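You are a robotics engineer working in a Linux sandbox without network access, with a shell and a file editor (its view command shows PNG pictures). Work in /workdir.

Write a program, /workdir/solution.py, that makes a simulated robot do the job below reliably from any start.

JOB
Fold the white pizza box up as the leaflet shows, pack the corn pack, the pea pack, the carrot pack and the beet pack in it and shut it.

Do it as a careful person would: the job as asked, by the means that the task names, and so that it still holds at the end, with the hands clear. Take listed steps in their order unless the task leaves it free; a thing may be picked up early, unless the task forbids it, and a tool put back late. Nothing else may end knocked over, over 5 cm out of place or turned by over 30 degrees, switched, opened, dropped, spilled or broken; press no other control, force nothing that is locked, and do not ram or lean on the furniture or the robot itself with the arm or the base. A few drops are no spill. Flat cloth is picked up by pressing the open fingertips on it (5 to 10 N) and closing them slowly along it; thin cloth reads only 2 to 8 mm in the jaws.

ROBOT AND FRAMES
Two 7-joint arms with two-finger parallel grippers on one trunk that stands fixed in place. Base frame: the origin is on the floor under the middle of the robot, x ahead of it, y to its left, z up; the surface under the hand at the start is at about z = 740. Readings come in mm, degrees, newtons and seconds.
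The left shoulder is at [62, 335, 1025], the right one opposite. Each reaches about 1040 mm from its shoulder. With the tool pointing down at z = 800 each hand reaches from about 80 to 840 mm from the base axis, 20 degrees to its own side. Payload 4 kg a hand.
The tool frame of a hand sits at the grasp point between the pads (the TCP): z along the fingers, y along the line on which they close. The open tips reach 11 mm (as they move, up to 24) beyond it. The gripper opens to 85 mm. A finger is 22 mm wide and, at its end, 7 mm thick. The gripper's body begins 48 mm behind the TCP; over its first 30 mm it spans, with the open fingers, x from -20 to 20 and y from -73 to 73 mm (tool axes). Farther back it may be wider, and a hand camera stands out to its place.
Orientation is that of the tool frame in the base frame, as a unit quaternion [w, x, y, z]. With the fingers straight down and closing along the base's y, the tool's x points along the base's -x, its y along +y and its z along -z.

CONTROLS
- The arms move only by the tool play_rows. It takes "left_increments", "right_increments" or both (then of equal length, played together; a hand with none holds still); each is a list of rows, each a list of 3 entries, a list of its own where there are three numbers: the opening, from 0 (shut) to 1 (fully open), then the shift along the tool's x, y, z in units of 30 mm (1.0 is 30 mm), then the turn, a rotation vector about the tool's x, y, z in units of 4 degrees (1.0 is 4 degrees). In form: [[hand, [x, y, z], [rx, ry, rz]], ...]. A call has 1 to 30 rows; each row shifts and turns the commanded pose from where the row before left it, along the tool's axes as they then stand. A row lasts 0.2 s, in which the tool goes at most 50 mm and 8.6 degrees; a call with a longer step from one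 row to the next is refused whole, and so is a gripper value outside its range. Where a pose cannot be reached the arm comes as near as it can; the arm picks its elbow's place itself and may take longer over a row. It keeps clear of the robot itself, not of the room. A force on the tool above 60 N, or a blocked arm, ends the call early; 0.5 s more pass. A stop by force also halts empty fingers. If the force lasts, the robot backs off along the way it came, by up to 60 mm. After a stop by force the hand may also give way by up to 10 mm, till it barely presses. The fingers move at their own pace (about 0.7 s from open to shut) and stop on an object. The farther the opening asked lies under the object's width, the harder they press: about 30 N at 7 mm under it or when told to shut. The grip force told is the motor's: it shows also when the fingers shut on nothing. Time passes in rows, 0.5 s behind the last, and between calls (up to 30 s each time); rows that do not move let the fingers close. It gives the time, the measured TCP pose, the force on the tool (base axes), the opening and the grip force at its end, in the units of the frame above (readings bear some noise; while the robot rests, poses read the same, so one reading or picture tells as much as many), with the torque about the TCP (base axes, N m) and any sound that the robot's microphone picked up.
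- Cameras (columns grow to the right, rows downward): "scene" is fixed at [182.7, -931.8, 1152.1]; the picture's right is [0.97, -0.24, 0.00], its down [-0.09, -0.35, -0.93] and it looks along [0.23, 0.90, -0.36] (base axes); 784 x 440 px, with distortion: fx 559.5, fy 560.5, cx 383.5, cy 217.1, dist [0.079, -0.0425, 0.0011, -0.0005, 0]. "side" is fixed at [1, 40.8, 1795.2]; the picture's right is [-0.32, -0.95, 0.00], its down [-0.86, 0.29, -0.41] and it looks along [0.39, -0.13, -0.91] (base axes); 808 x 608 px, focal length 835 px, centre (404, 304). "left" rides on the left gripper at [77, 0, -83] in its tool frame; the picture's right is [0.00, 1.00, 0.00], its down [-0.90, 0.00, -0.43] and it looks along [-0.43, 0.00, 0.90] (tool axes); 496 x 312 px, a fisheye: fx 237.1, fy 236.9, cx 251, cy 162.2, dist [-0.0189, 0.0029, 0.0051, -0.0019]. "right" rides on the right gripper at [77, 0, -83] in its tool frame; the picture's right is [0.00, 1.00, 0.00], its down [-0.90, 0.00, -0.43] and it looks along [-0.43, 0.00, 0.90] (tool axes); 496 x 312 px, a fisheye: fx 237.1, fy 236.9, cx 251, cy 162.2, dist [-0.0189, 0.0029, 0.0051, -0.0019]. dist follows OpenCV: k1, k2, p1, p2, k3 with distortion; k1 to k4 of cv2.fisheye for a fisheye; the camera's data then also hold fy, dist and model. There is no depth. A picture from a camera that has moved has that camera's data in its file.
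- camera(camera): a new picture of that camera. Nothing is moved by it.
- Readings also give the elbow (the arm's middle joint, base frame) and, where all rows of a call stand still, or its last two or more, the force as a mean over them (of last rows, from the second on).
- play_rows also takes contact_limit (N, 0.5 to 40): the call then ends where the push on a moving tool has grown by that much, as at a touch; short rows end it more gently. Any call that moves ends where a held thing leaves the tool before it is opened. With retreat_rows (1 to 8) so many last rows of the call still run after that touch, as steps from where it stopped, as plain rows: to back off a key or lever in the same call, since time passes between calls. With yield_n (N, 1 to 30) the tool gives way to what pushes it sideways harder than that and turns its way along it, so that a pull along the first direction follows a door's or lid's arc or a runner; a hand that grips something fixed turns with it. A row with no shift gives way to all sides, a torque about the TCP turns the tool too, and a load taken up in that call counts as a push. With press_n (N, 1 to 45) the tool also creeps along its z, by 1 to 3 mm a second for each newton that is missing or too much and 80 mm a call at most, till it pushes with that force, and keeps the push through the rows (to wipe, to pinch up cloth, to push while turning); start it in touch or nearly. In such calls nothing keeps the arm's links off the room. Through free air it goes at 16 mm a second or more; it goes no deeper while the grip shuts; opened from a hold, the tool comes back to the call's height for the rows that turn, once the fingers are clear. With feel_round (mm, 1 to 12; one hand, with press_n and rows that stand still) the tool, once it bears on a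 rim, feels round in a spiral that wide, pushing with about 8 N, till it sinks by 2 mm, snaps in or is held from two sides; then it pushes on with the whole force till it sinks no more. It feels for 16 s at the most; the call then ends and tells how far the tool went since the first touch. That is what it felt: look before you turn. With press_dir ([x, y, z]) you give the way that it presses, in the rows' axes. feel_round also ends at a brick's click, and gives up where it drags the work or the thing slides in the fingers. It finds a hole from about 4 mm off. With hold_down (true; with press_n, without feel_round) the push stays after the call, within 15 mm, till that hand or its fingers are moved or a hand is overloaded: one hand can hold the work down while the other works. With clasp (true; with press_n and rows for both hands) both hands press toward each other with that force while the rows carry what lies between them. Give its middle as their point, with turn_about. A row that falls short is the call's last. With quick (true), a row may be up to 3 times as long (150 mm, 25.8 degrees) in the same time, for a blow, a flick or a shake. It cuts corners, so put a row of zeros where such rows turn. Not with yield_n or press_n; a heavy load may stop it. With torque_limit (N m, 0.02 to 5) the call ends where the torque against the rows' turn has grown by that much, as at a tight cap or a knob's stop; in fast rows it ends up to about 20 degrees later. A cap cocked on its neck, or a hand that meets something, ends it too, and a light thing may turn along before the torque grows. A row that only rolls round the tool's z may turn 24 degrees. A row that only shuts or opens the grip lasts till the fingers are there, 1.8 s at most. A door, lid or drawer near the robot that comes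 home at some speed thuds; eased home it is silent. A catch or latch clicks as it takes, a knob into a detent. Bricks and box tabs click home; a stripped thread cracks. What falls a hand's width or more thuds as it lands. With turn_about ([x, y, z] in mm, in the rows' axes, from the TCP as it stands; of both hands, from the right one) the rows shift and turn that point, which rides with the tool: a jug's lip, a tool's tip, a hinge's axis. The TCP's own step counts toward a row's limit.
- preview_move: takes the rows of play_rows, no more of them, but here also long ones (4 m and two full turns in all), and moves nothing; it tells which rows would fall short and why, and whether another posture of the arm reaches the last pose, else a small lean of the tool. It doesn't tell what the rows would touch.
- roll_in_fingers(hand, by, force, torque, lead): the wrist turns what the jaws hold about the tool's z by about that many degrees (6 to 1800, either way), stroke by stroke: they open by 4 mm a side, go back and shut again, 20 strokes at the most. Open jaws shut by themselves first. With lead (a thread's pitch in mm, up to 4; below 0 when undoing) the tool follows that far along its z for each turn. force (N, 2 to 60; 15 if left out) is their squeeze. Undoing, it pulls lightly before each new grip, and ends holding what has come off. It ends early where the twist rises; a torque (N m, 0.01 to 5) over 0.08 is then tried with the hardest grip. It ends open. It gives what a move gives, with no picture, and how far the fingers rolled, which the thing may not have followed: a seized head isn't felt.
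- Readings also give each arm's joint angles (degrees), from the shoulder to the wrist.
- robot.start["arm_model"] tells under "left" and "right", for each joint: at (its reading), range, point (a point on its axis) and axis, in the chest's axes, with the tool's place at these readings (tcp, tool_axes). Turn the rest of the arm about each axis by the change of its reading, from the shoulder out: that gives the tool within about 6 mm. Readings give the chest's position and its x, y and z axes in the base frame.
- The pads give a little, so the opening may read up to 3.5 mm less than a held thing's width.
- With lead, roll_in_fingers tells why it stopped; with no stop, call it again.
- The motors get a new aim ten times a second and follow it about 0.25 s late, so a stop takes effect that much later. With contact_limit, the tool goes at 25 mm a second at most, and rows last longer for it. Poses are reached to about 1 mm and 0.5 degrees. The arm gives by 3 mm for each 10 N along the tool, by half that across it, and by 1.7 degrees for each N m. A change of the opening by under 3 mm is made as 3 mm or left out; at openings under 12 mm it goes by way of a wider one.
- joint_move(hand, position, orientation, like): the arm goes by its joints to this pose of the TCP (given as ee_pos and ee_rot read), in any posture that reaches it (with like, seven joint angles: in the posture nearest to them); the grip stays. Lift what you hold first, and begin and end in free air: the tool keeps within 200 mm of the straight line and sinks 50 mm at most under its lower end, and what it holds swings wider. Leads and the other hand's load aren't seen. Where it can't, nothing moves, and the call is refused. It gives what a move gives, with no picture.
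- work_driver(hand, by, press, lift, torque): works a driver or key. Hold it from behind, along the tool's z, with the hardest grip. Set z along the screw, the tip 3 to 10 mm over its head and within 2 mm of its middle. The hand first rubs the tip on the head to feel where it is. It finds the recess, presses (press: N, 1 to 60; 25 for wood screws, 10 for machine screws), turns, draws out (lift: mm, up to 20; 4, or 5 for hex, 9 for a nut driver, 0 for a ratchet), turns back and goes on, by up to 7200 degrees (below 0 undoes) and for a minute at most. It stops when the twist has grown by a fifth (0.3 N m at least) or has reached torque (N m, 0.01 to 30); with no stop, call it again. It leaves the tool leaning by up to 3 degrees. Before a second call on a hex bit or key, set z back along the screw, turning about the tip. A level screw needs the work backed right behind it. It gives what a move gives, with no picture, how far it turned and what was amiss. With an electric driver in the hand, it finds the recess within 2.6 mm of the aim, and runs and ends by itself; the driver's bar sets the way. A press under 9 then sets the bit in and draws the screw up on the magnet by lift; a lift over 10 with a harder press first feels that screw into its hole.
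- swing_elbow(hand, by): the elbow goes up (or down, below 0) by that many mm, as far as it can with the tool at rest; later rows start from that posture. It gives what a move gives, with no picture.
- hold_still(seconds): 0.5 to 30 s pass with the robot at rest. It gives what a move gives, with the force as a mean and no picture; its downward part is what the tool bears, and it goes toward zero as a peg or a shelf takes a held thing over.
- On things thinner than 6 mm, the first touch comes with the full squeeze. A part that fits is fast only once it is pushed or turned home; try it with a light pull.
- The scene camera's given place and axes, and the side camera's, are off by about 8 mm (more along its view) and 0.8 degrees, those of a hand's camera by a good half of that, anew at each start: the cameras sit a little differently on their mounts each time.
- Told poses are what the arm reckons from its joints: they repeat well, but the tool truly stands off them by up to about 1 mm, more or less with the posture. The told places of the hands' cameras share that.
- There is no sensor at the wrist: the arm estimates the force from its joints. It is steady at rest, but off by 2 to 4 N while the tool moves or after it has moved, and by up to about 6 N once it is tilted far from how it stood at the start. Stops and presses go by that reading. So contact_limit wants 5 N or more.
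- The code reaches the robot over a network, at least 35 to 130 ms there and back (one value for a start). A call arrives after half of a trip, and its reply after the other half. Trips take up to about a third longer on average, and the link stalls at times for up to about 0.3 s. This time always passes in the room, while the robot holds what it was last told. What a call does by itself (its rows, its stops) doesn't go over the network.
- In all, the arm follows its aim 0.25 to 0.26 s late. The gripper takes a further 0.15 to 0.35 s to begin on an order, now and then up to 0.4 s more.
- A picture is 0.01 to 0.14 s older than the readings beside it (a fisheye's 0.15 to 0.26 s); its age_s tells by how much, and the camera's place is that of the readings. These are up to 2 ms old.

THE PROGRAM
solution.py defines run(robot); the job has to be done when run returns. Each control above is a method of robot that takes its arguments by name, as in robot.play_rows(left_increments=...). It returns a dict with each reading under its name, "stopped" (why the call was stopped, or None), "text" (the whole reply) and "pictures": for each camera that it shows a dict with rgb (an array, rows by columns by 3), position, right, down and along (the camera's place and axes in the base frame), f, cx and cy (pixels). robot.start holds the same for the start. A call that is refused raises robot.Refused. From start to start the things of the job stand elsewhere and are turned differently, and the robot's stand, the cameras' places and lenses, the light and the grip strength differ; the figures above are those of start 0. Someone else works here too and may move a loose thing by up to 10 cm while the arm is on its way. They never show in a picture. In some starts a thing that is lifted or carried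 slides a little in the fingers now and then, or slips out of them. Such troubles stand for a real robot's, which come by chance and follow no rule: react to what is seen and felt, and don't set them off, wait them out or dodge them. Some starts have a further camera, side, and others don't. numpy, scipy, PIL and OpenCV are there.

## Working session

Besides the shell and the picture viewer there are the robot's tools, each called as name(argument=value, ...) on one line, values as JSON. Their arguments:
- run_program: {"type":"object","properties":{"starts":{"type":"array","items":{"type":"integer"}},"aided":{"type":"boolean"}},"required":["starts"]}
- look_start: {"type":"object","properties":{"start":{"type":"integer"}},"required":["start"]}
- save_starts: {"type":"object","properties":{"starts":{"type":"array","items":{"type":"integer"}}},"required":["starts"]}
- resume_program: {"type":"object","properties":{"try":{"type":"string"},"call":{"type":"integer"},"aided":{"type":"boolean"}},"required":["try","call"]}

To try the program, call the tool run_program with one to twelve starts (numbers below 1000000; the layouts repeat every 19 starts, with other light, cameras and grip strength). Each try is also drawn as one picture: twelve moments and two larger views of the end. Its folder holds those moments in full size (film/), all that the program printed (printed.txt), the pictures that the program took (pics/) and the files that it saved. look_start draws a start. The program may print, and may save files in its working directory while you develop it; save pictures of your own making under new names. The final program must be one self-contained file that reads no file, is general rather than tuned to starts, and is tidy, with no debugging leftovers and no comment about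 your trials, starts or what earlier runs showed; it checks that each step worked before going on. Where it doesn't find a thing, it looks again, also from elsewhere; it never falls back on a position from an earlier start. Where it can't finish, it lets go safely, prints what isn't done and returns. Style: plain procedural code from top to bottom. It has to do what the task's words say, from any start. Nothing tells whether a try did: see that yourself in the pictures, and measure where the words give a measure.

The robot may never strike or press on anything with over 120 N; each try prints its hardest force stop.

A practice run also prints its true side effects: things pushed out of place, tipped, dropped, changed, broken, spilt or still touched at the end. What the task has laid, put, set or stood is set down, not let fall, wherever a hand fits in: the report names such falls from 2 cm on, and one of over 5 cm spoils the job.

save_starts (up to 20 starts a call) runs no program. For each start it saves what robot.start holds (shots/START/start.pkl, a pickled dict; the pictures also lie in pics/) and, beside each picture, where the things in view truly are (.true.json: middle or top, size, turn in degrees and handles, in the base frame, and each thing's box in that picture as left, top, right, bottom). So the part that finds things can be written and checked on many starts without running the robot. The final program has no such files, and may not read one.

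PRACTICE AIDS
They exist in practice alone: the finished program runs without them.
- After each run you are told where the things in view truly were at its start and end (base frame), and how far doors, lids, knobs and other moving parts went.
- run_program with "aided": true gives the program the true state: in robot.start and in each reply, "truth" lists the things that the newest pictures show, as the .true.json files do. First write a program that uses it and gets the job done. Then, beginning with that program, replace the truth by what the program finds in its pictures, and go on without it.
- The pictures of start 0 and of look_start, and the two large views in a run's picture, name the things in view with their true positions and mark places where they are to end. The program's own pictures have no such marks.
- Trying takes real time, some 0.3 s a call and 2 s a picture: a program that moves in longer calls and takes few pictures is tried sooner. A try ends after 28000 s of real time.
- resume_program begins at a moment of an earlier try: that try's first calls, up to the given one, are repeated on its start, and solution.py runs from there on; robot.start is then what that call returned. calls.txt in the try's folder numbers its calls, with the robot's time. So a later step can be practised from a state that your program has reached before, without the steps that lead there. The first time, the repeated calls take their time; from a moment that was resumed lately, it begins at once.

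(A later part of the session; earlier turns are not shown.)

View /workdir/a.png

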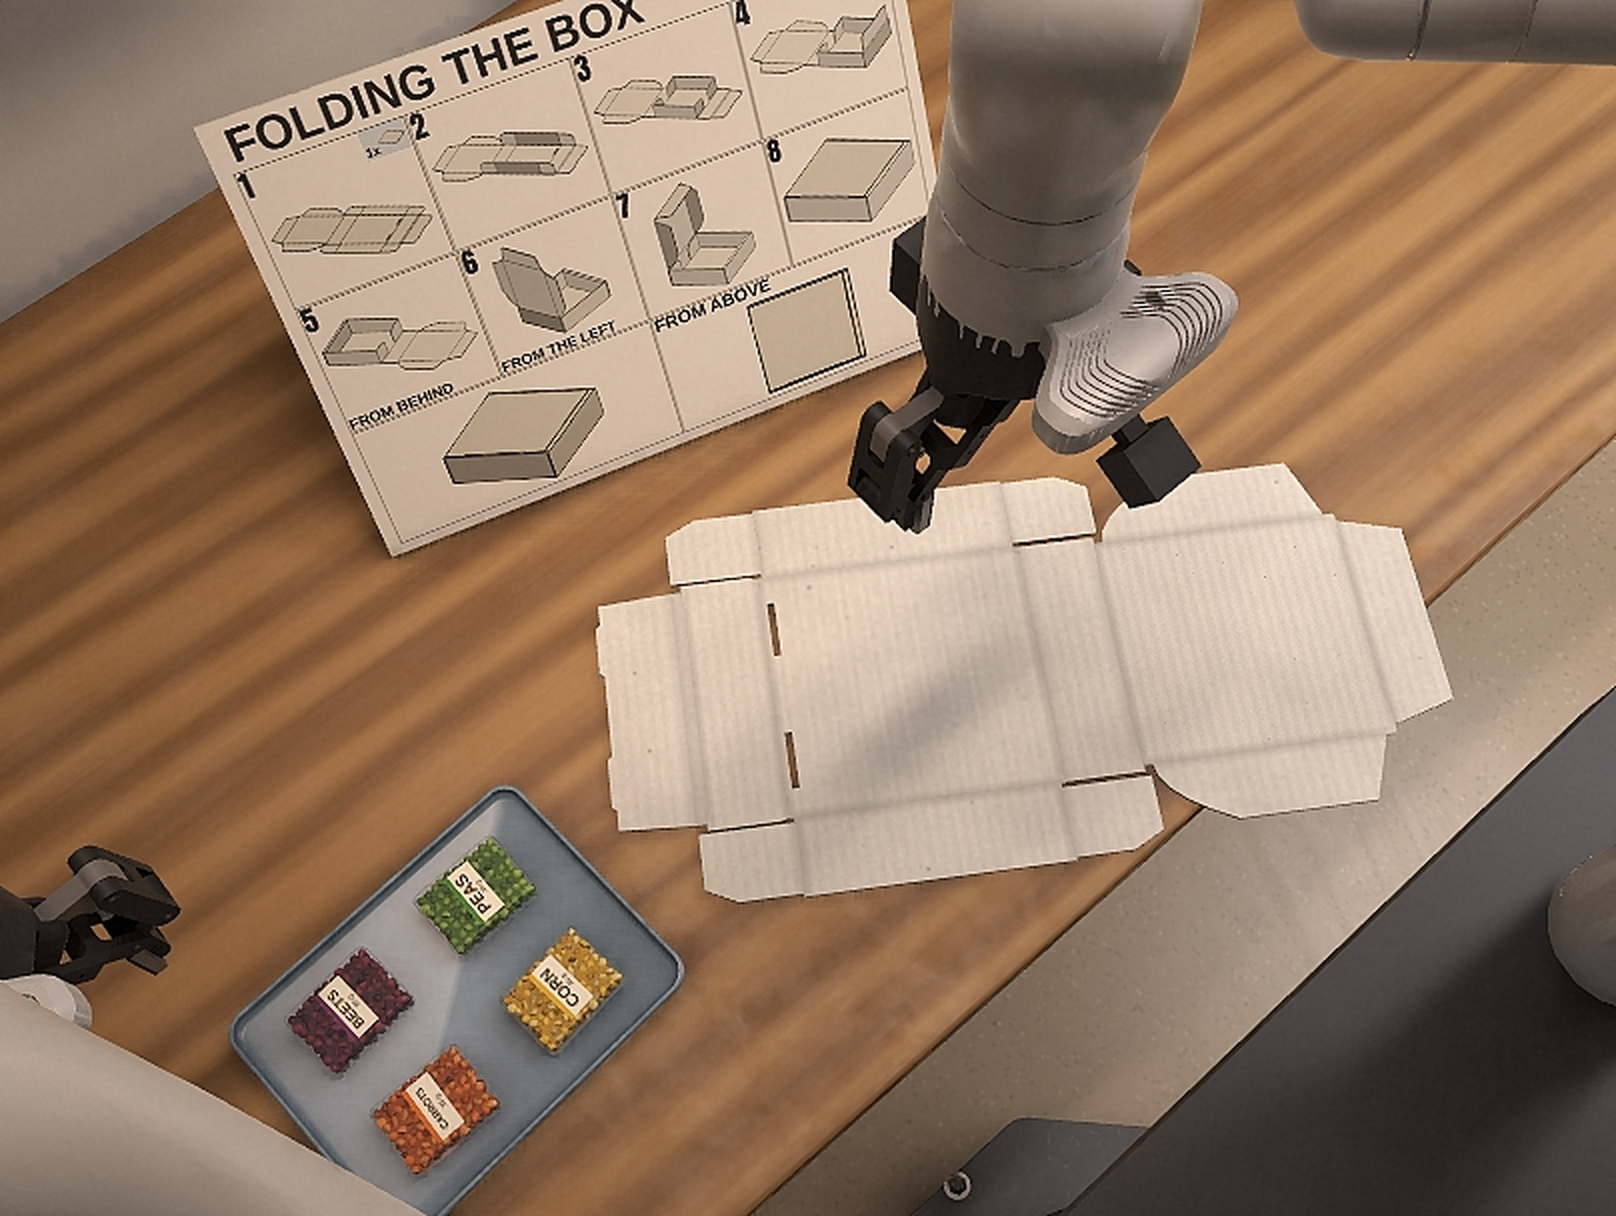

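```bash
mkdir -p /workdir/dev && cd /workdir/dev && cat > lib0.py <<'E'
import pickle
import numpy as np
import cv2
from scipy.spatial.transform import Rotation as Rot
np.set_printoptions(suppress=True, precision=1, linewidth=200)
S = {}

def init(robot):
    S['robot'] = robot
    S['r'] = robot.start
    S['open'] = {h: float(np.clip(robot.start[h + '_gripper_width'] / 85, 0, 1)) for h in ('left', 'right')}
    S['T'] = {}
    note(robot.start)

def note(r):
    if 'left_ee_pos' in r:
        S['r'] = r
    for t in r.get('truth', []) or []:
        S['T'][t['name'].replace('white pizza box', 'box')] = t
    return r

def pose(h):
    r = S['r']
    w, x, y, z = r[h + '_ee_rot']
    return np.array(r[h + '_ee_pos'], float), Rot.from_quat([x, y, z, w]).as_matrix()

def force(h):
    return np.array(S['r'][h + '_ft_force'])

def unit(v):
    v = np.array(v, float)
    return v / np.linalg.norm(v)

def frame(z, x):
    z = unit(z); x = np.array(x, float); x = unit(x - z * (x @ z))
    return np.column_stack([x, np.cross(z, x), z])

def rot(axis, deg):
    return Rot.from_rotvec(unit(axis) * np.radians(deg)).as_matrix()

def path_rows(h, way, step=45., turn=8.):
    p, R = pose(h)
    rows = []
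    for w in way:
        q, Q = np.array(w[0], float), w[1]
        if len(w) > 2 and w[2] is not None:
            S['open'][h] = w[2] / 85
        rv = Rot.from_matrix(R.T @ Q).as_rotvec()
        n = int(max(1, np.ceil(np.linalg.norm(q - p) / step), np.ceil(np.degrees(np.linalg.norm(rv)) / turn)))
        d = (q - p) / n
        dR = Rot.from_rotvec(rv / n).as_matrix()
        for i in range(n):
            rows.append([float(S['open'][h]), (R.T @ d / 30).tolist(), (np.degrees(rv) / n / 4).tolist()])
            R = R @ dR
        p = q
    return rows

def play(rows, **kw):
    n = max(len(v) for v in rows.values())
    for h in rows:
        rows[h] = rows[h] + [[float(S['open'][h]), [0, 0, 0], [0, 0, 0]]] * (n - len(rows[h]))
    for i in range(0, n, 30):
        r = note(S['robot'].play_rows(**{h + '_increments': v[i:i + 30] for h, v in rows.items()}, **kw))
        if r['stopped']:
            print('  stopped:', r['stopped'])
            break
    return r

def go(h, *way, step=45., turn=8., rest=0, **kw):
    rows = path_rows(h, way, step, turn)
    rows += [[float(S['open'][h]), [0, 0, 0], [0, 0, 0]]] * rest
    return play({h: rows}, **kw)

def grip(h, mm, n=1):
    S['open'][h] = mm / 85
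    return play({h: [[mm / 85, [0, 0, 0], [0, 0, 0]]] * n})

def look(cam, name=None):
    r = note(S['robot'].camera(camera=cam))
    return r['pictures'][cam]

def show(h, tag=''):
    r = S['r']
    print(tag, 't=%.1f' % r['clock'], h, 'pos', np.array(r[h + '_ee_pos']), 'F', force(h), 'w', r[h + '_gripper_width'], 'gf', r[h + '_grasp_force'], 'q', np.array(r[h + '_joint angles']).round())
E
cat > e1.py <<'E'

def run(robot):
    init(robot)
    T = S['T']
    L = T['box folding leaflet']; c = np.array(L['centre'])
    b = T['box']; bc = np.array(b['centre']); B = rot([0,0,1], b['yaw'])
    # camera straight down over the blank
    Rd = rot([0,1,0], 25.6) @ frame([0,0,-1],[-1,0,0])
    cam = np.array([77,0,-83.])
    for v, hh in ((50, 380), (-110, 190), (30, 190), (220, 190)):
        pc = bc + B @ [0, v, 0] + [25, 0, hh]
        r = go('right', (pc - Rd @ cam, Rd))
        show('right'); print(pc - Rd @ cam, list(r.keys()), list(r['pictures']))
        look('right')
    print(r['text'])
    print(robot.camera(camera='scene')['text'])
    R0 = frame([0,0,-1],[-1,0,0])
    go('right', ([450, c[1], 1050], R0))
    R1 = rot([0,1,0], -35) @ R0
    for dy in (110, -110):
        pc = c + [-130, dy, 190]
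        go('right', (pc - R1 @ cam, R1)); show('right')
        look('right')
    look('scene'); look('side')
    go('right', ([400, -450, 950], R0, 0)); grip('right', 0)
    look('scene'); look('right')
    go('right', ([400, -450, 950], rot([0,0,1],-90)@R0, 0))
    look('scene')
    grip('right', 40);look('scene')
    grip('right', 85);look('scene')
    for k, t in S['T'].items(): print(t)
E
cat lib0.py e1.py > ../solution.py
```

```text
(no output)
```

run_program(starts=[0], aided=true)

```text
start 0: the program ran to its end; ended at 23 s after 26 calls; force stops 0; side effects: none; picture: runs/002_start0/film.png
truly, at the start (base frame, mm): white pizza box middle [387.0, -125.0, 741.0], turned -173.0 degrees; corn pack middle [336.0, 221.0, 753.0], turned -88.0 degrees; white pizza box inside top [387.0, -127.0, 743.0], turned -173.0 degrees; pea pack middle [334.0, 143.0, 753.0], turned -93.0 degrees; carrot pack middle [432.0, 219.0, 753.0], turned -95.0 degrees; beet pack middle [430.0, 141.0, 753.0], turned -89.0 degrees; white pizza box left side middle [493.0, -112.0, 741.0], turned to -0.0 degrees (shut 90.0, open 0.0); white pizza box left front ear middle [478.0, 0.0, 741.0], turned to -0.0 degrees (shut 90.0, open 0.0); white pizza box front wall middle [373.0, -14.0, 741.0], turned to -0.0 degrees (shut 90.0, open 0.0); white pizza box wall top middle [369.0, 14.0, 741.0], turned to -0.0 degrees (shut 90.0, open 0.0); box folding leaflet middle [701.0, -128.0, 873.0], turned -91.0 degrees; white pizza box left back ear middle [507.0, -222.0, 741.0], turned to 0.0 degrees (shut 90.0, open 0.0); white pizza box back wall middle [401.0, -236.0, 741.0], turned to -0.0 degrees (shut 90.0, open 0.0); white pizza box inner wall middle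 [365.0, 42.0, 741.0], turned to 0.0 degrees (shut 90.0, open 0.0); white pizza box right side middle [281.0, -139.0, 741.0], turned to -0.0 degrees (shut 90.0, open 0.0); white pizza box right front ear middle [267.0, -27.0, 741.0], turned to -0.0 degrees (shut 90.0, open 0.0)
truly, at the end (base frame, mm): white pizza box middle [387.0, -125.0, 741.0], turned -173.0 degrees; corn pack middle [336.0, 221.0, 753.0], turned -88.0 degrees; white pizza box inside top [387.0, -127.0, 743.0], turned -173.0 degrees; pea pack middle [334.0, 143.0, 753.0], turned -93.0 degrees; carrot pack middle [432.0, 219.0, 753.0], turned -95.0 degrees; beet pack middle [430.0, 141.0, 753.0], turned -89.0 degrees; white pizza box lid flap middle [428.0, -443.0, 741.0], turned to 0.0 degrees (shut 90.0, open 0.0); white pizza box lid middle [415.0, -342.0, 741.0], turned to 0.0 degrees (shut 90.0, open 0.0); white pizza box right lid wing middle [319.0, -357.0, 741.0], turned to 0.0 degrees (shut 90.0, open 0.0); white pizza box left lid wing middle [511.0, -333.0, 741.0], turned to 0.0 degrees (shut 90.0, open 0.0); white pizza box back wall middle [401.0, -236.0, 741.0], turned to -0.0 degrees (shut 90.0, open 0.0); white pizza box right back ear middle [295.0, -249.0, 741.0], turned to 0.0 degrees (shut 90.0, open 0.0); white pizza box left back ear middle [507.0, -222.0, 741.0], turned to 0.0 degrees (shut 90.0, open 0.0); white pizza box right side middle [281.0, -139.0, 741.0], turned to -0.0 degrees (shut 90.0, open 0.0); pack tray middle [383.0, 181.0, 745.0], turned -91.0 degrees; white pizza box left side middle [493.0, -112.0, 741.0], turned to -0.0 degrees (shut 90.0, open 0.0)
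truly, parts that move: white pizza box left side turns from 90 (shut) to 0 (open) degrees: -0 at the start, -0 to -0 on the way, -0 at the end; white pizza box left front ear turns from 90 (shut) to 0 (open) degrees: -0 at the start, -0 to -0 on the way, -0 at the end; white pizza box front wall turns from 90 (shut) to 0 (open) degrees: -0 at the start, -0 to -0 on the way, -0 at the end; white pizza box wall top turns from 90 (shut) to 0 (open) degrees: -0 at the start, -0 to -0 on the way, -0 at the end; white pizza box left back ear turns from 90 (shut) to 0 (open) degrees: 0 at the start, 0 to 0 on the way, 0 at the end; white pizza box back wall turns from 90 (shut) to 0 (open) degrees: -0 at the start, -0 to -0 on the way, -0 at the end; white pizza box inner wall turns from 90 (shut) to 0 (open) degrees: 0 at the start, 0 to 0 on the way, 0 at the end; white pizza box right side turns from 90 (shut) to 0 (open) degrees: -0 at the start, -0 to -0 on the way, -0 at the end
0], 'now': -0.0, 'shut_open': [90.0, 0.0]}
{'name': 'box folding leaflet', 'centre': [701.0, -128.0, 873.0], 'size': [420.0, 193.0, 265.0], 'yaw': -91.0, 'tilt': 0, 'foot_top_z': [740.0, 1005.0]}
{'name': 'white pizza box left back ear', 'centre': [507.0, -222.0, 741.0], 'handles': [[499.0, -244.0, 741.0]], 'moves': 'turns', 'axis': [-0.99, -0.13, 0.0], 'pivot': [504.0, -194.0, 741.0], 'now': 0.0, 'shut_open': [90.0, 0.0]}
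{'name': 'white pizza box back wall', 'centre': [401.0, -236.0, 741.0], 'moves': 'turns', 'axis': [-0.99, -0.13, 0.0], 'pivot': [398.0, -211.0, 741.0], 'now': -0.0, 'shut_open': [90.0, 0.0]}
{'name': 'white pizza box inner wall', 'centre': [365.0, 42.0, 741.0], 'handles': [[363.0, 58.0, 741.0]], 'moves': 'turns', 'axis': [0.99, 0.13, 0.0], 'pivot': [369.0, 17.0, 741.0], 'now': 0.0, 'shut_open': [90.0, 0.0]}
{'name': 'white pizza box right side', 'centre': [281.0, -139.0, 741.0], 'moves': 'turns', 'axis': [-0.13, 0.99, 0.0], 'pivot': [306.0, -136.0, 741.0], 'now': -0.0, 'shut_open': [90.0, 0.0]}
{'name': 'white pizza box right front ear', 'centre': [267.0, -27.0, 741.0], 'handles': [[268.0, -4.0, 741.0]], 'moves': 'turns', 'axis': [0.99, 0.13, 0.0], 'pivot': [270.0, -56.0, 741.0], 'now': -0.0, 'shut_open': [90.0, 0.0]}
{'name': 'white pizza box left lid wing', 'centre': [511.0, -333.0, 741.0], 'handles': [[527.0, -342.0, 741.0]], 'moves': 'turns', 'axis': [0.13, -0.99, 0.0], 'pivot': [491.0, -332.0, 741.0], 'now': 0.0, 'shut_open': [90.0, 0.0]}
{'name': 'white pizza box lid', 'centre': [415.0, -342.0, 741.0], 'moves': 'turns', 'axis': [-0.99, -0.13, 0.0], 'pivot': [404.0, -261.0, 741.0], 'now': 0.0, 'shut_open': [90.0, 0.0]}
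{'name': 'white pizza box right back ear', 'centre': [295.0, -249.0, 741.0], 'handles': [[302.0, -270.0, 741.0]], 'moves': 'turns', 'axis': [-0.99, -0.13, 0.0], 'pivot': [291.0, -221.0, 741.0], 'now': 0.0, 'shut_open': [90.0, 0.0]}
{'name': 'pack tray', 'centre': [383.0, 181.0, 745.0], 'size': [170.0, 220.0, 11.0], 'yaw': -91.0, 'tilt': 0, 'foot_top_z': [740.0, 751.0]}
{'name': 'white pizza box lid flap', 'centre': [428.0, -443.0, 741.0], 'handles': [[429.0, -456.0, 741.0]], 'moves': 'turns', 'axis': [-0.99, -0.13, 0.0], 'pivot': [425.0, -422.0, 741.0], 'now': 0.0, 'shut_open': [90.0, 0.0]}
{'name': 'white pizza box right lid wing', 'centre': [319.0, -357.0, 741.0], 'handles': [[306.0, -370.0, 741.0]], 'moves': 'turns', 'axis': [-0.13, 0.99, 0.0], 'pivot': [338.0, -352.0, 741.0], 'now': 0.0, 'shut_open': [90.0, 0.0]}
```

```bash
cd /workdir/runs/002_start0; ls . pics film; head -c 4500 printed.txt; head -8 calls.txt | cut -c1-200
```

```text
.:
calls.txt
film
film.png
pics
printed.txt
solution.py

film:
00_0s.png
01_6s.png
02_6s.png
03_6s.png
04_12s.png
05_12s.png
06_17s.png
07_20s.png
08_22s.png
09_22s.png
10_23s.png
11_23s.png

pics:
000_left.json
000_left.png
000_right.json
000_right.png
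000_scene.json
000_scene.png
000_side.json
000_side.png
002_right.json
002_right.png
004_right.json
004_right.png
006_right.json
006_right.png
009_right.json
009_right.png
010_scene.json
010_scene.png
013_right.json
013_right.png
016_right.json
016_right.png
017_scene.json
017_scene.png
018_side.json
018_side.png
021_scene.json
021_scene.png
022_right.json
022_right.png
024_scene.json
024_scene.png
026_scene.json
026_scene.png
028_scene.json
028_scene.png
 t=1.4 right pos [ 451.4 -174.5 1013.4] F [0.1 0.1 1.9] w 85.1 gf 0.0 q [  1.  38. -30.  68.   6. 100. 151.]
[ 451.7 -174.6 1012.9] ['stopped', 'text', 'clock', 'left_ee_pos', 'left_ee_rot', 'left_ft_force', 'left_ft_torque', 'left_gripper_width', 'left_grasp_force', 'left_joint angles', 'left_elbow', 'right_ee_pos', 'right_ee_rot', 'right_ft_force', 'right_ft_torque', 'right_gripper_width', 'right_grasp_force', 'right_joint angles', 'right_elbow', "right joints allow a turn about the tool's z of", 'chest position', 'chest axes', 'truth', 'pictures'] []
 t=3.2 right pos [432.6 -16.4 822. ] F [ 2.6 -0.8  2. ] w 85.1 gf 0.0 q [ 19.  56. -27.  70.   7.  78. 139.]
[432.2 -15.8 822.9] ['stopped', 'text', 'clock', 'left_ee_pos', 'left_ee_rot', 'left_ft_force', 'left_ft_torque', 'left_gripper_width', 'left_grasp_force', 'left_joint angles', 'left_elbow', 'right_ee_pos', 'right_ee_rot', 'right_ft_force', 'right_ft_torque', 'right_gripper_width', 'right_grasp_force', 'right_joint angles', 'right_elbow', "right joints allow a turn about the tool's z of", 'chest position', 'chest axes', 'truth', 'pictures'] []
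 t=4.6 right pos [ 448.4 -155.7  823.8] F [2.  0.9 1.4] w 85.1 gf 0.0 q [  3.  52. -28.  82.  10.  74. 149.]
[ 449.2 -154.8  822.9] ['stopped', 'text', 'clock', 'left_ee_pos', 'left_ee_rot', 'left_ft_force', 'left_ft_torque', 'left_gripper_width', 'left_grasp_force', 'left_joint angles', 'left_elbow', 'right_ee_pos', 'right_ee_rot', 'right_ft_force', 'right_ft_torque', 'right_gripper_width', 'right_grasp_force', 'right_joint angles', 'right_elbow', "right joints allow a turn about the tool's z of", 'chest position', 'chest axes', 'truth', 'pictures'] []
 t=6.2 right pos [ 472.  -342.8  822.5] F [0.6 1.2 0.3] w 85.1 gf 0.1 q [-15.  50. -24.  83.  17.  76. 167.]
[ 472.4 -343.4  822.9] ['stopped', 'text', 'clock', 'left_ee_pos', 'left_ee_rot', 'left_ft_force', 'left_ft_torque', 'left_gripper_width', 'left_grasp_force', 'left_joint angles', 'left_elbow', 'right_ee_pos', 'right_ee_rot', 'right_ft_force', 'right_ft_torque', 'right_gripper_width', 'right_grasp_force', 'right_joint angles', 'right_elbow', "right joints allow a turn about the tool's z of", 'chest position', 'chest axes', 'truth', 'pictures'] []
clock: 6.2
left_ee_pos: [574.4, 413.7, 1002.2]
left_ee_rot: [0.001, -0.001, 1.0, 0.0]
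left_ft_force: [-0.5, -0.1, 0.0]
left_ft_torque: [0.03, -0.08, 0.13]
left_gripper_width: 85.1
left_grasp_force: 0.0
left_joint angles: [23.9, 42.1, 66.8, 74.5, -38.1, 86.7, -141.6]
left_elbow: [325.1, 222.1, 1332.9]
right_ee_pos: [472.0, -342.8, 822.5]
right_ee_rot: [-0.222, 0.001, 0.975, 0.0]
right_ft_force: [0.6, 1.2, 0.3]
right_ft_torque: [-0.12, 0.03, 0.09]
right_gripper_width: 85.1
right_grasp_force: 0.1
right_joint angles: [-15.0, 50.4, -24.3, 83.2, 16.6, 76.4, 166.7]
right_elbow: [369.8, -419.1, 1295.0]
right joints allow a turn about the tool's z of: [360.0, -50.0]
chest position: [0.2, -0.1, 1024.6]
chest axes: [[1.0, 0.0, 0.0], [0.0, 1.0, 0.0], [0.0, 0.0, 1.0]]
taken
 t=10.7 right pos [ 681.6  -17.2 1039.7] F [-2.3 -1.8 -0.8] w 85.1 gf 0.0 q [ 23.  37. -22.  69.  43.  54. 123.]
 t=12.3 right pos [ 681.9 -238.3 1040.1] F [ 0.3  0.7 -0.8] w 85.1 gf 0.0 q [ -8.  25. -28.  89.  34.  37. 144.]
{'name': 'white pizza box', 'centre': [387.0, -125.0, 741.0], 'size': [163.0, 173.0, 3.0], 'yaw': -173.0, 'tilt': 0, 'foot_top_z': [740.0, 743.0]}
{'name': 'corn pack', 'centre': [336.0, 221.0, 753.0], 'size': [47.0, 61.0, 18.0], 'yaw': -88.0, 'tilt': 0, 'foot_top_z': [744.0, 762.0]}
{'name': 'white pizza box inside', 'top': [387.0, -127.0, 743.0], 'size': [136.0, 136.0], 'yaw': -173.0}
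{'name': 'pea pack', 'centre': [334.0, 143.0, 753.0], 'size': [47.0, 61.0, 18.0], 'yaw': -93.0, 'tilt': 0, 'foot_top_z': [744.0, 762.0]}
{'name': 'carrot pack', 'centre': [432.0, 219.0, 753.0], 'size': [47.0, 61.0, 18.0], 'yaw': -95.0, 'tilt': 0, 'foot_top_z': [744.0, 762.0]}
{'name': 'beet pack', 'centre': [430.0, 141.0, 753.0], 'size': [47.0, 61.0, 18.0], 'yaw': -89.0, 'tilt': 0, 'foot_top_z': [744.0, 762.0]}
{'name': 'white pizza box left side', 'centre': [493.0, -112.0, 741.0], 'moves': 'turns', 'axis': [0.13, -0.99, 0.0], 'pivot': [468.0, -115.0, 741.0], 'now': -0.0, 'shut_open': [90.0, 0.0]}
{'name': 'white pizza box left front ear', 'centre': [478.0, 0.0, 741.0], 'handles': [[465.0, 21.0, 741.0]], 'moves': 'turns', 'axis': [0.99, 0.13, 0.0], 'pivot': [483.0, -29.0, 741.0], 'now': -0.0, 'shut_open': [90.0, 0.0]}
{'name': 'white pizza box front wall', 'centr1 1.4 s play_rows
2 1.4 s camera
3 3.2 s play_rows
4 3.2 s camera
5 4.6 s play_rows
6 4.6 s camera
7 6.2 s play_rows
8 6.2 s camera
```

```bash
cd /workdir; cat > mont.py <<'E'
import sys
from PIL import Image
# usage: mont.py cols scale file[:l,t,r,b][@180] ...
cols=int(sys.argv[1]); sc=float(sys.argv[2]); ims=[]
for a in sys.argv[3:]:
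    r=0
    if '@' in a: a,r=a.split('@')
    if ':' in a:
        a,c=a.split(':'); im=Image.open(a).convert('RGB').crop(tuple(map(int,c.split(','))))
    else: im=Image.open(a).convert('RGB')
    if r: im=im.rotate(int(r),expand=True)
    ims.append(im.resize((int(im.width*sc),int(im.height*sc)),Image.LANCZOS))
w=max(i.width for i in ims); h=max(i.height for i in ims)
W=Image.new('RGB',(w*cols,h*((len(ims)+cols-1)//cols)))
for k,i in enumerate(ims): W.paste(i,(w*(k%cols),h*(k//cols)))
W.save('/workdir/a.png')
E
cd runs/002_start0/pics; python3 /workdir/mont.py 2 1.8 013_right.png@180 016_right.png@180 002_right.png 004_right.png 006_right.png 009_right.png; cp /workdir/a.png /workdir/b.png;  python3 /workdir/mont.py 4 1.6 021_scene.png:330,0,630,350 024_scene.png:330,0,630,350 026_scene.png:330,0,630,350 028_scene.png:330,0,630,350
```

```text
(no output)
```

View /workdir/b.png

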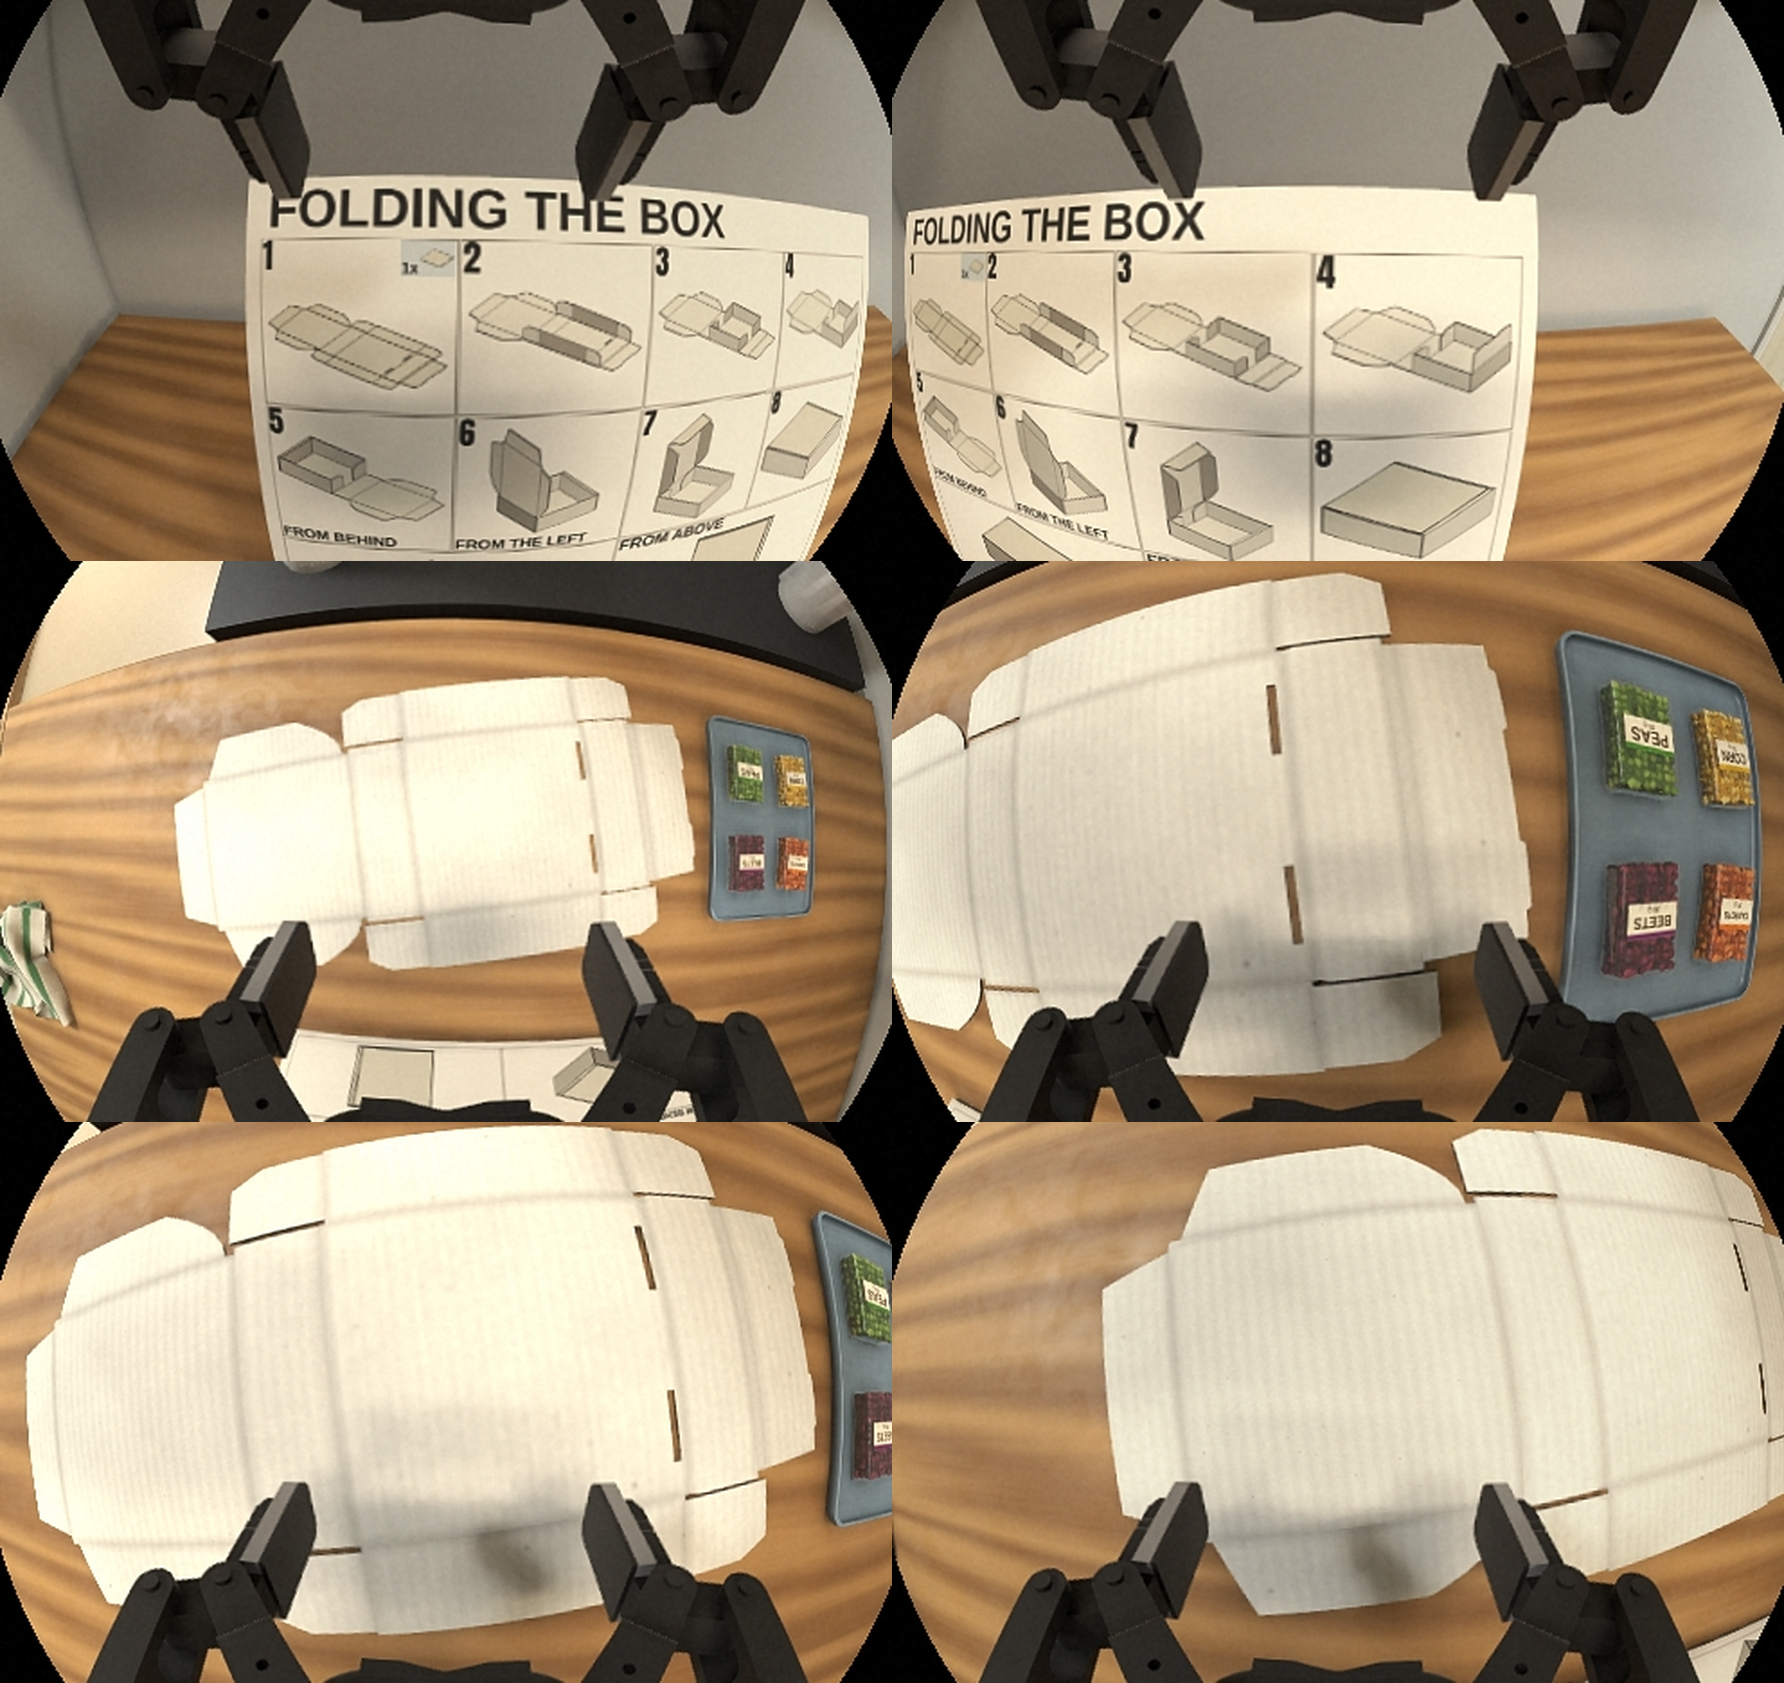

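View /workdir/a.png

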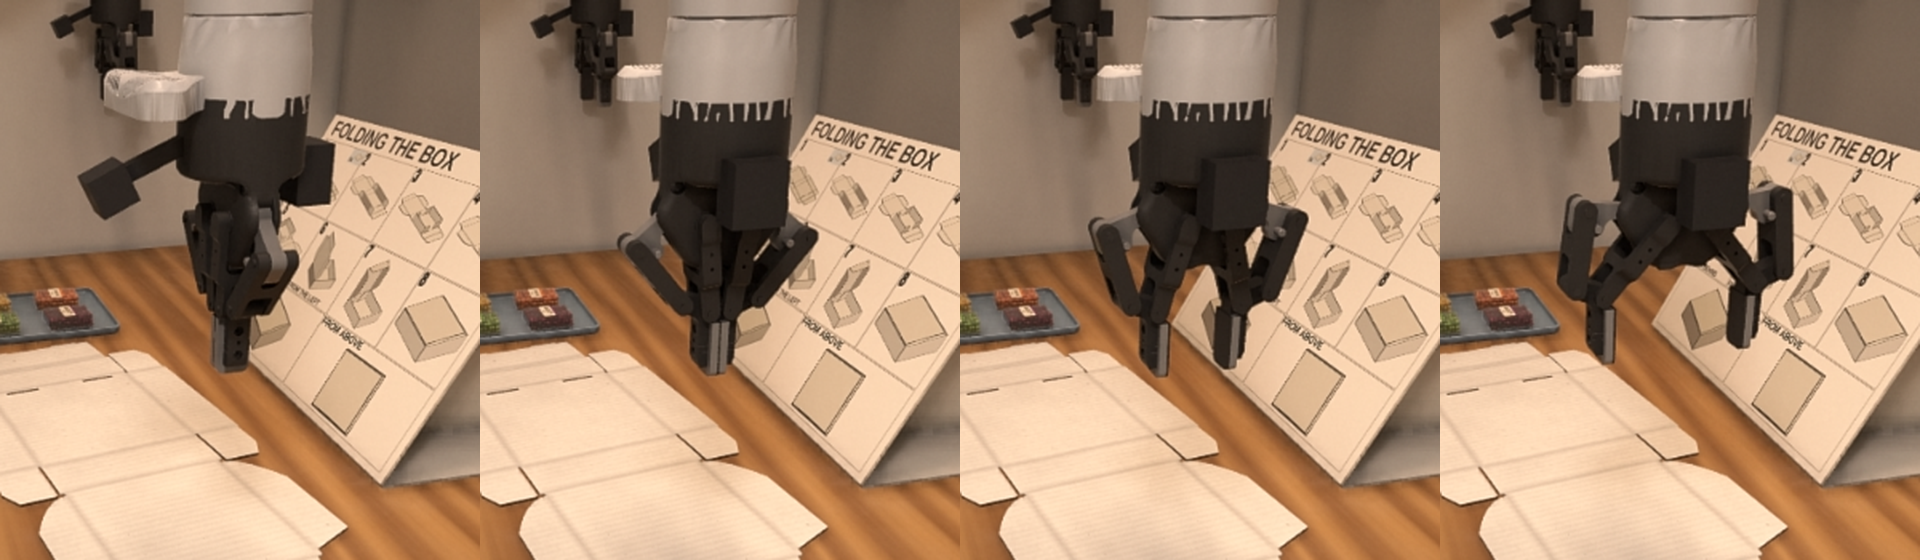

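```bash
cd /workdir; cat > dev/cam.py <<'E'
import json, numpy as np, cv2
from PIL import Image
def load(f):
    c=json.load(open(f.replace('.png','.json'))); c={k:(np.array(v) if isinstance(v,list) else v) for k,v in c.items()}
    c['rgb']=np.array(Image.open(f).convert('RGB')); return c
def project(pic, pts):
    d=np.asarray(pts,float)-pic['position']
    x,y,z=d@pic['right'],d@pic['down'],d@pic['along']
    k=pic.get('dist')
    if pic.get('model')=='fisheye':
        r=np.hypot(x,y)+1e-9; t=np.arctan2(r,z)
        s=t*(1+k[0]*t**2+k[1]*t**4+k[2]*t**6+k[3]*t**8)/r
        a,b=x*s,y*s
    else:
        a,b=x/z,y/z
        if k is not None:
            r2=a*a+b*b; s=1+k[0]*r2+k[1]*r2**2+k[4]*r2**3
            a,b=a*s+2*k[2]*a*b+k[3]*(r2+2*a*a), b*s+k[2]*(r2+2*b*b)+2*k[3]*a*b
    return np.stack([pic['f']*a+pic['cx'],pic.get('fy',pic['f'])*b+pic['cy']],-1)
E
cat > ortho.py <<'E'
import sys; sys.path.insert(0,'dev')
from cam import *
a=np.radians(-172.7); R=np.array([[np.cos(a),-np.sin(a),0],[np.sin(a),np.cos(a),0],[0,0,1]]); c=np.array([387,-125.2,743])
s=3
vs=np.arange(-210,360,1/s); us=np.arange(-145,145,1/s)
V,U=np.meshgrid(vs,us)
P=np.stack([U,V,0*U],-1)@R.T+c
out=np.zeros(U.shape+(3,),np.uint8)
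for f,lo,hi in (('004',-300,-30),('006',-30,110),('009',110,400)):
    p=load(f'runs/002_start0/pics/{f}_right.png'); m=project(p,P).astype(np.float32)
    o=cv2.remap(p['rgb'],m[...,0],m[...,1],cv2.INTER_CUBIC); k=(V>=lo)&(V<hi); out[k]=o[k]
for v in range(-200,360,20):
    x=int((v+210)*s); cv2.line(out,(x,0),(x,8),(0,0,255),1); cv2.putText(out,str(v),(x-15,22),0,.4,(0,0,255))
    for u in range(-140,145,20): cv2.circle(out,(x,int((u+145)*s)),1,(255,0,0),-1)
for u in range(-140,145,20): cv2.putText(out,str(u),(0,int((u+145)*s)+4),0,.4,(0,0,255))
Image.fromarray(out).save('a.png')
E
python3 ortho.py
```

```text
(no output)
```

View /workdir/a.png

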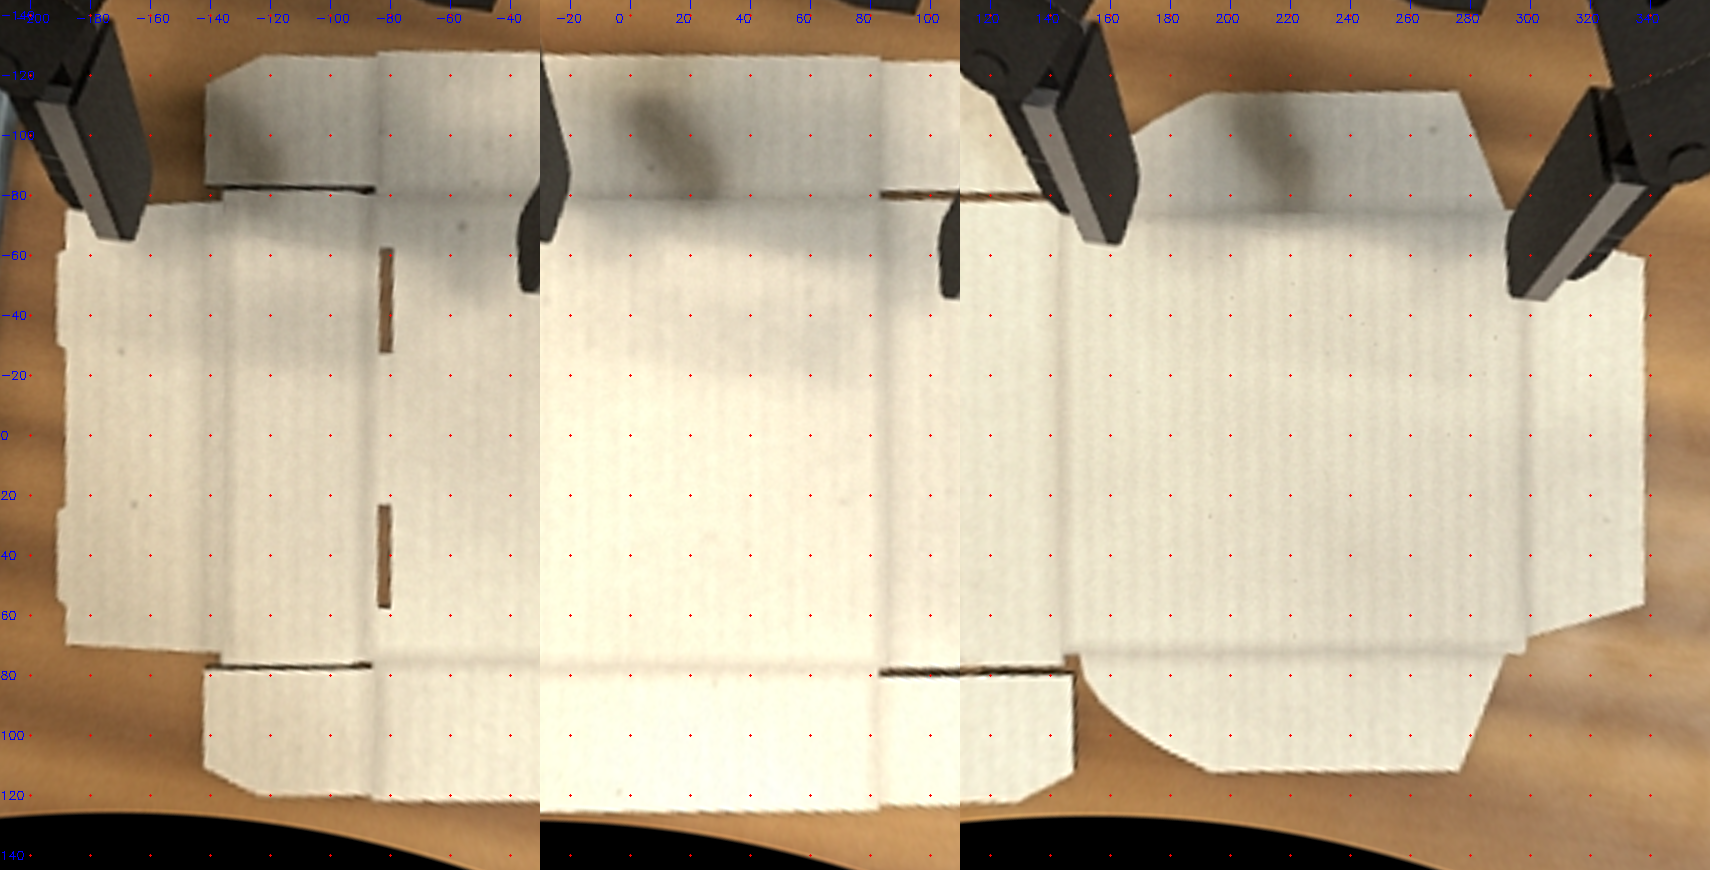

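```bash
cd /workdir/dev && cat >> lib0.py <<'E'

SHORT = {'box left side':'LS','box right side':'RS','box left front ear':'LF','box right front ear':'RF','box left back ear':'LB','box right back ear':'RB','box front wall':'FW','box wall top':'WT','box inner wall':'IW','box back wall':'BW','box lid':'LID','box left lid wing':'LW','box right lid wing':'RW','box lid flap':'FL'}
def tru(tag='', cam=None):
    r = S['r'] if cam is None else note(S['robot'].camera(camera=cam))
    T = {t['name'].replace('white pizza box', 'box'): t for t in r.get('truth') or []}
    b = T.get('box')
    print('   T', tag, (b['centre'], b['yaw'], b['tilt']) if b else None, ' '.join('%s=%d' % (s, T[n]['now']) for n, s in SHORT.items() if n in T))
E
cat > e2.py <<'E'

def run(robot):
    init(robot)
    T = S['T']
    b = T['box']; bc = np.array(b['centre']); bc[2] = 740; B = rot([0,0,1], b['yaw'])
    U, V, Z = B.T
    P = lambda u, v, z: bc + B @ [u, v, z]
    go('right', ([300, -300, 950], frame(-Z, U), 0))
    RL = rot(U, 30) @ frame(-Z, -V)
    tip = lambda p, R: (p - 24 * R[:, 2], R)
    go('left', tip(P(-20, -50, 100), RL) + (0,), tip(P(-20, -50, 20), RL)); show('left')
    go('left', tip(P(-20, -50, 0), RL), step=2, contact_limit=8); show('left'); tru('', 'scene')
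    R = frame(-Z, U)
    go('right', tip(P(150, 40, 100), R), tip(P(150, 40, 10), R)); show('right')
    go('right', tip(P(150, 40, -5), R), step=1, contact_limit=5); show('right')
    go('right', rest=3); show('right')
    go('right', tip(P(150, 40, 0.7), R)); show('right')
    for u in (145, 143, 142, 141):
        go('right', tip(P(u, 40, 0.7), R), rest=2); show('right', u); tru()
    for a in (5, 10, 20, 30, 45):
        s, c = np.sin(np.radians(a)), np.cos(np.radians(a))
        go('right', tip(P(81.5 + 11 + 48.5 * c, 40, 0.7 + 48.5 * s), R), step=3, rest=2); show('right', a); tru()
    tru('', 'scene')
    go('right', tip(P(150, 40, 35), R), step=8); tru('rel')
    note(robot.hold_still(seconds=10)); tru('10s', 'scene')
    show('left')
E
cat lib0.py e2.py > ../solution.py
```

```text
(no output)
```

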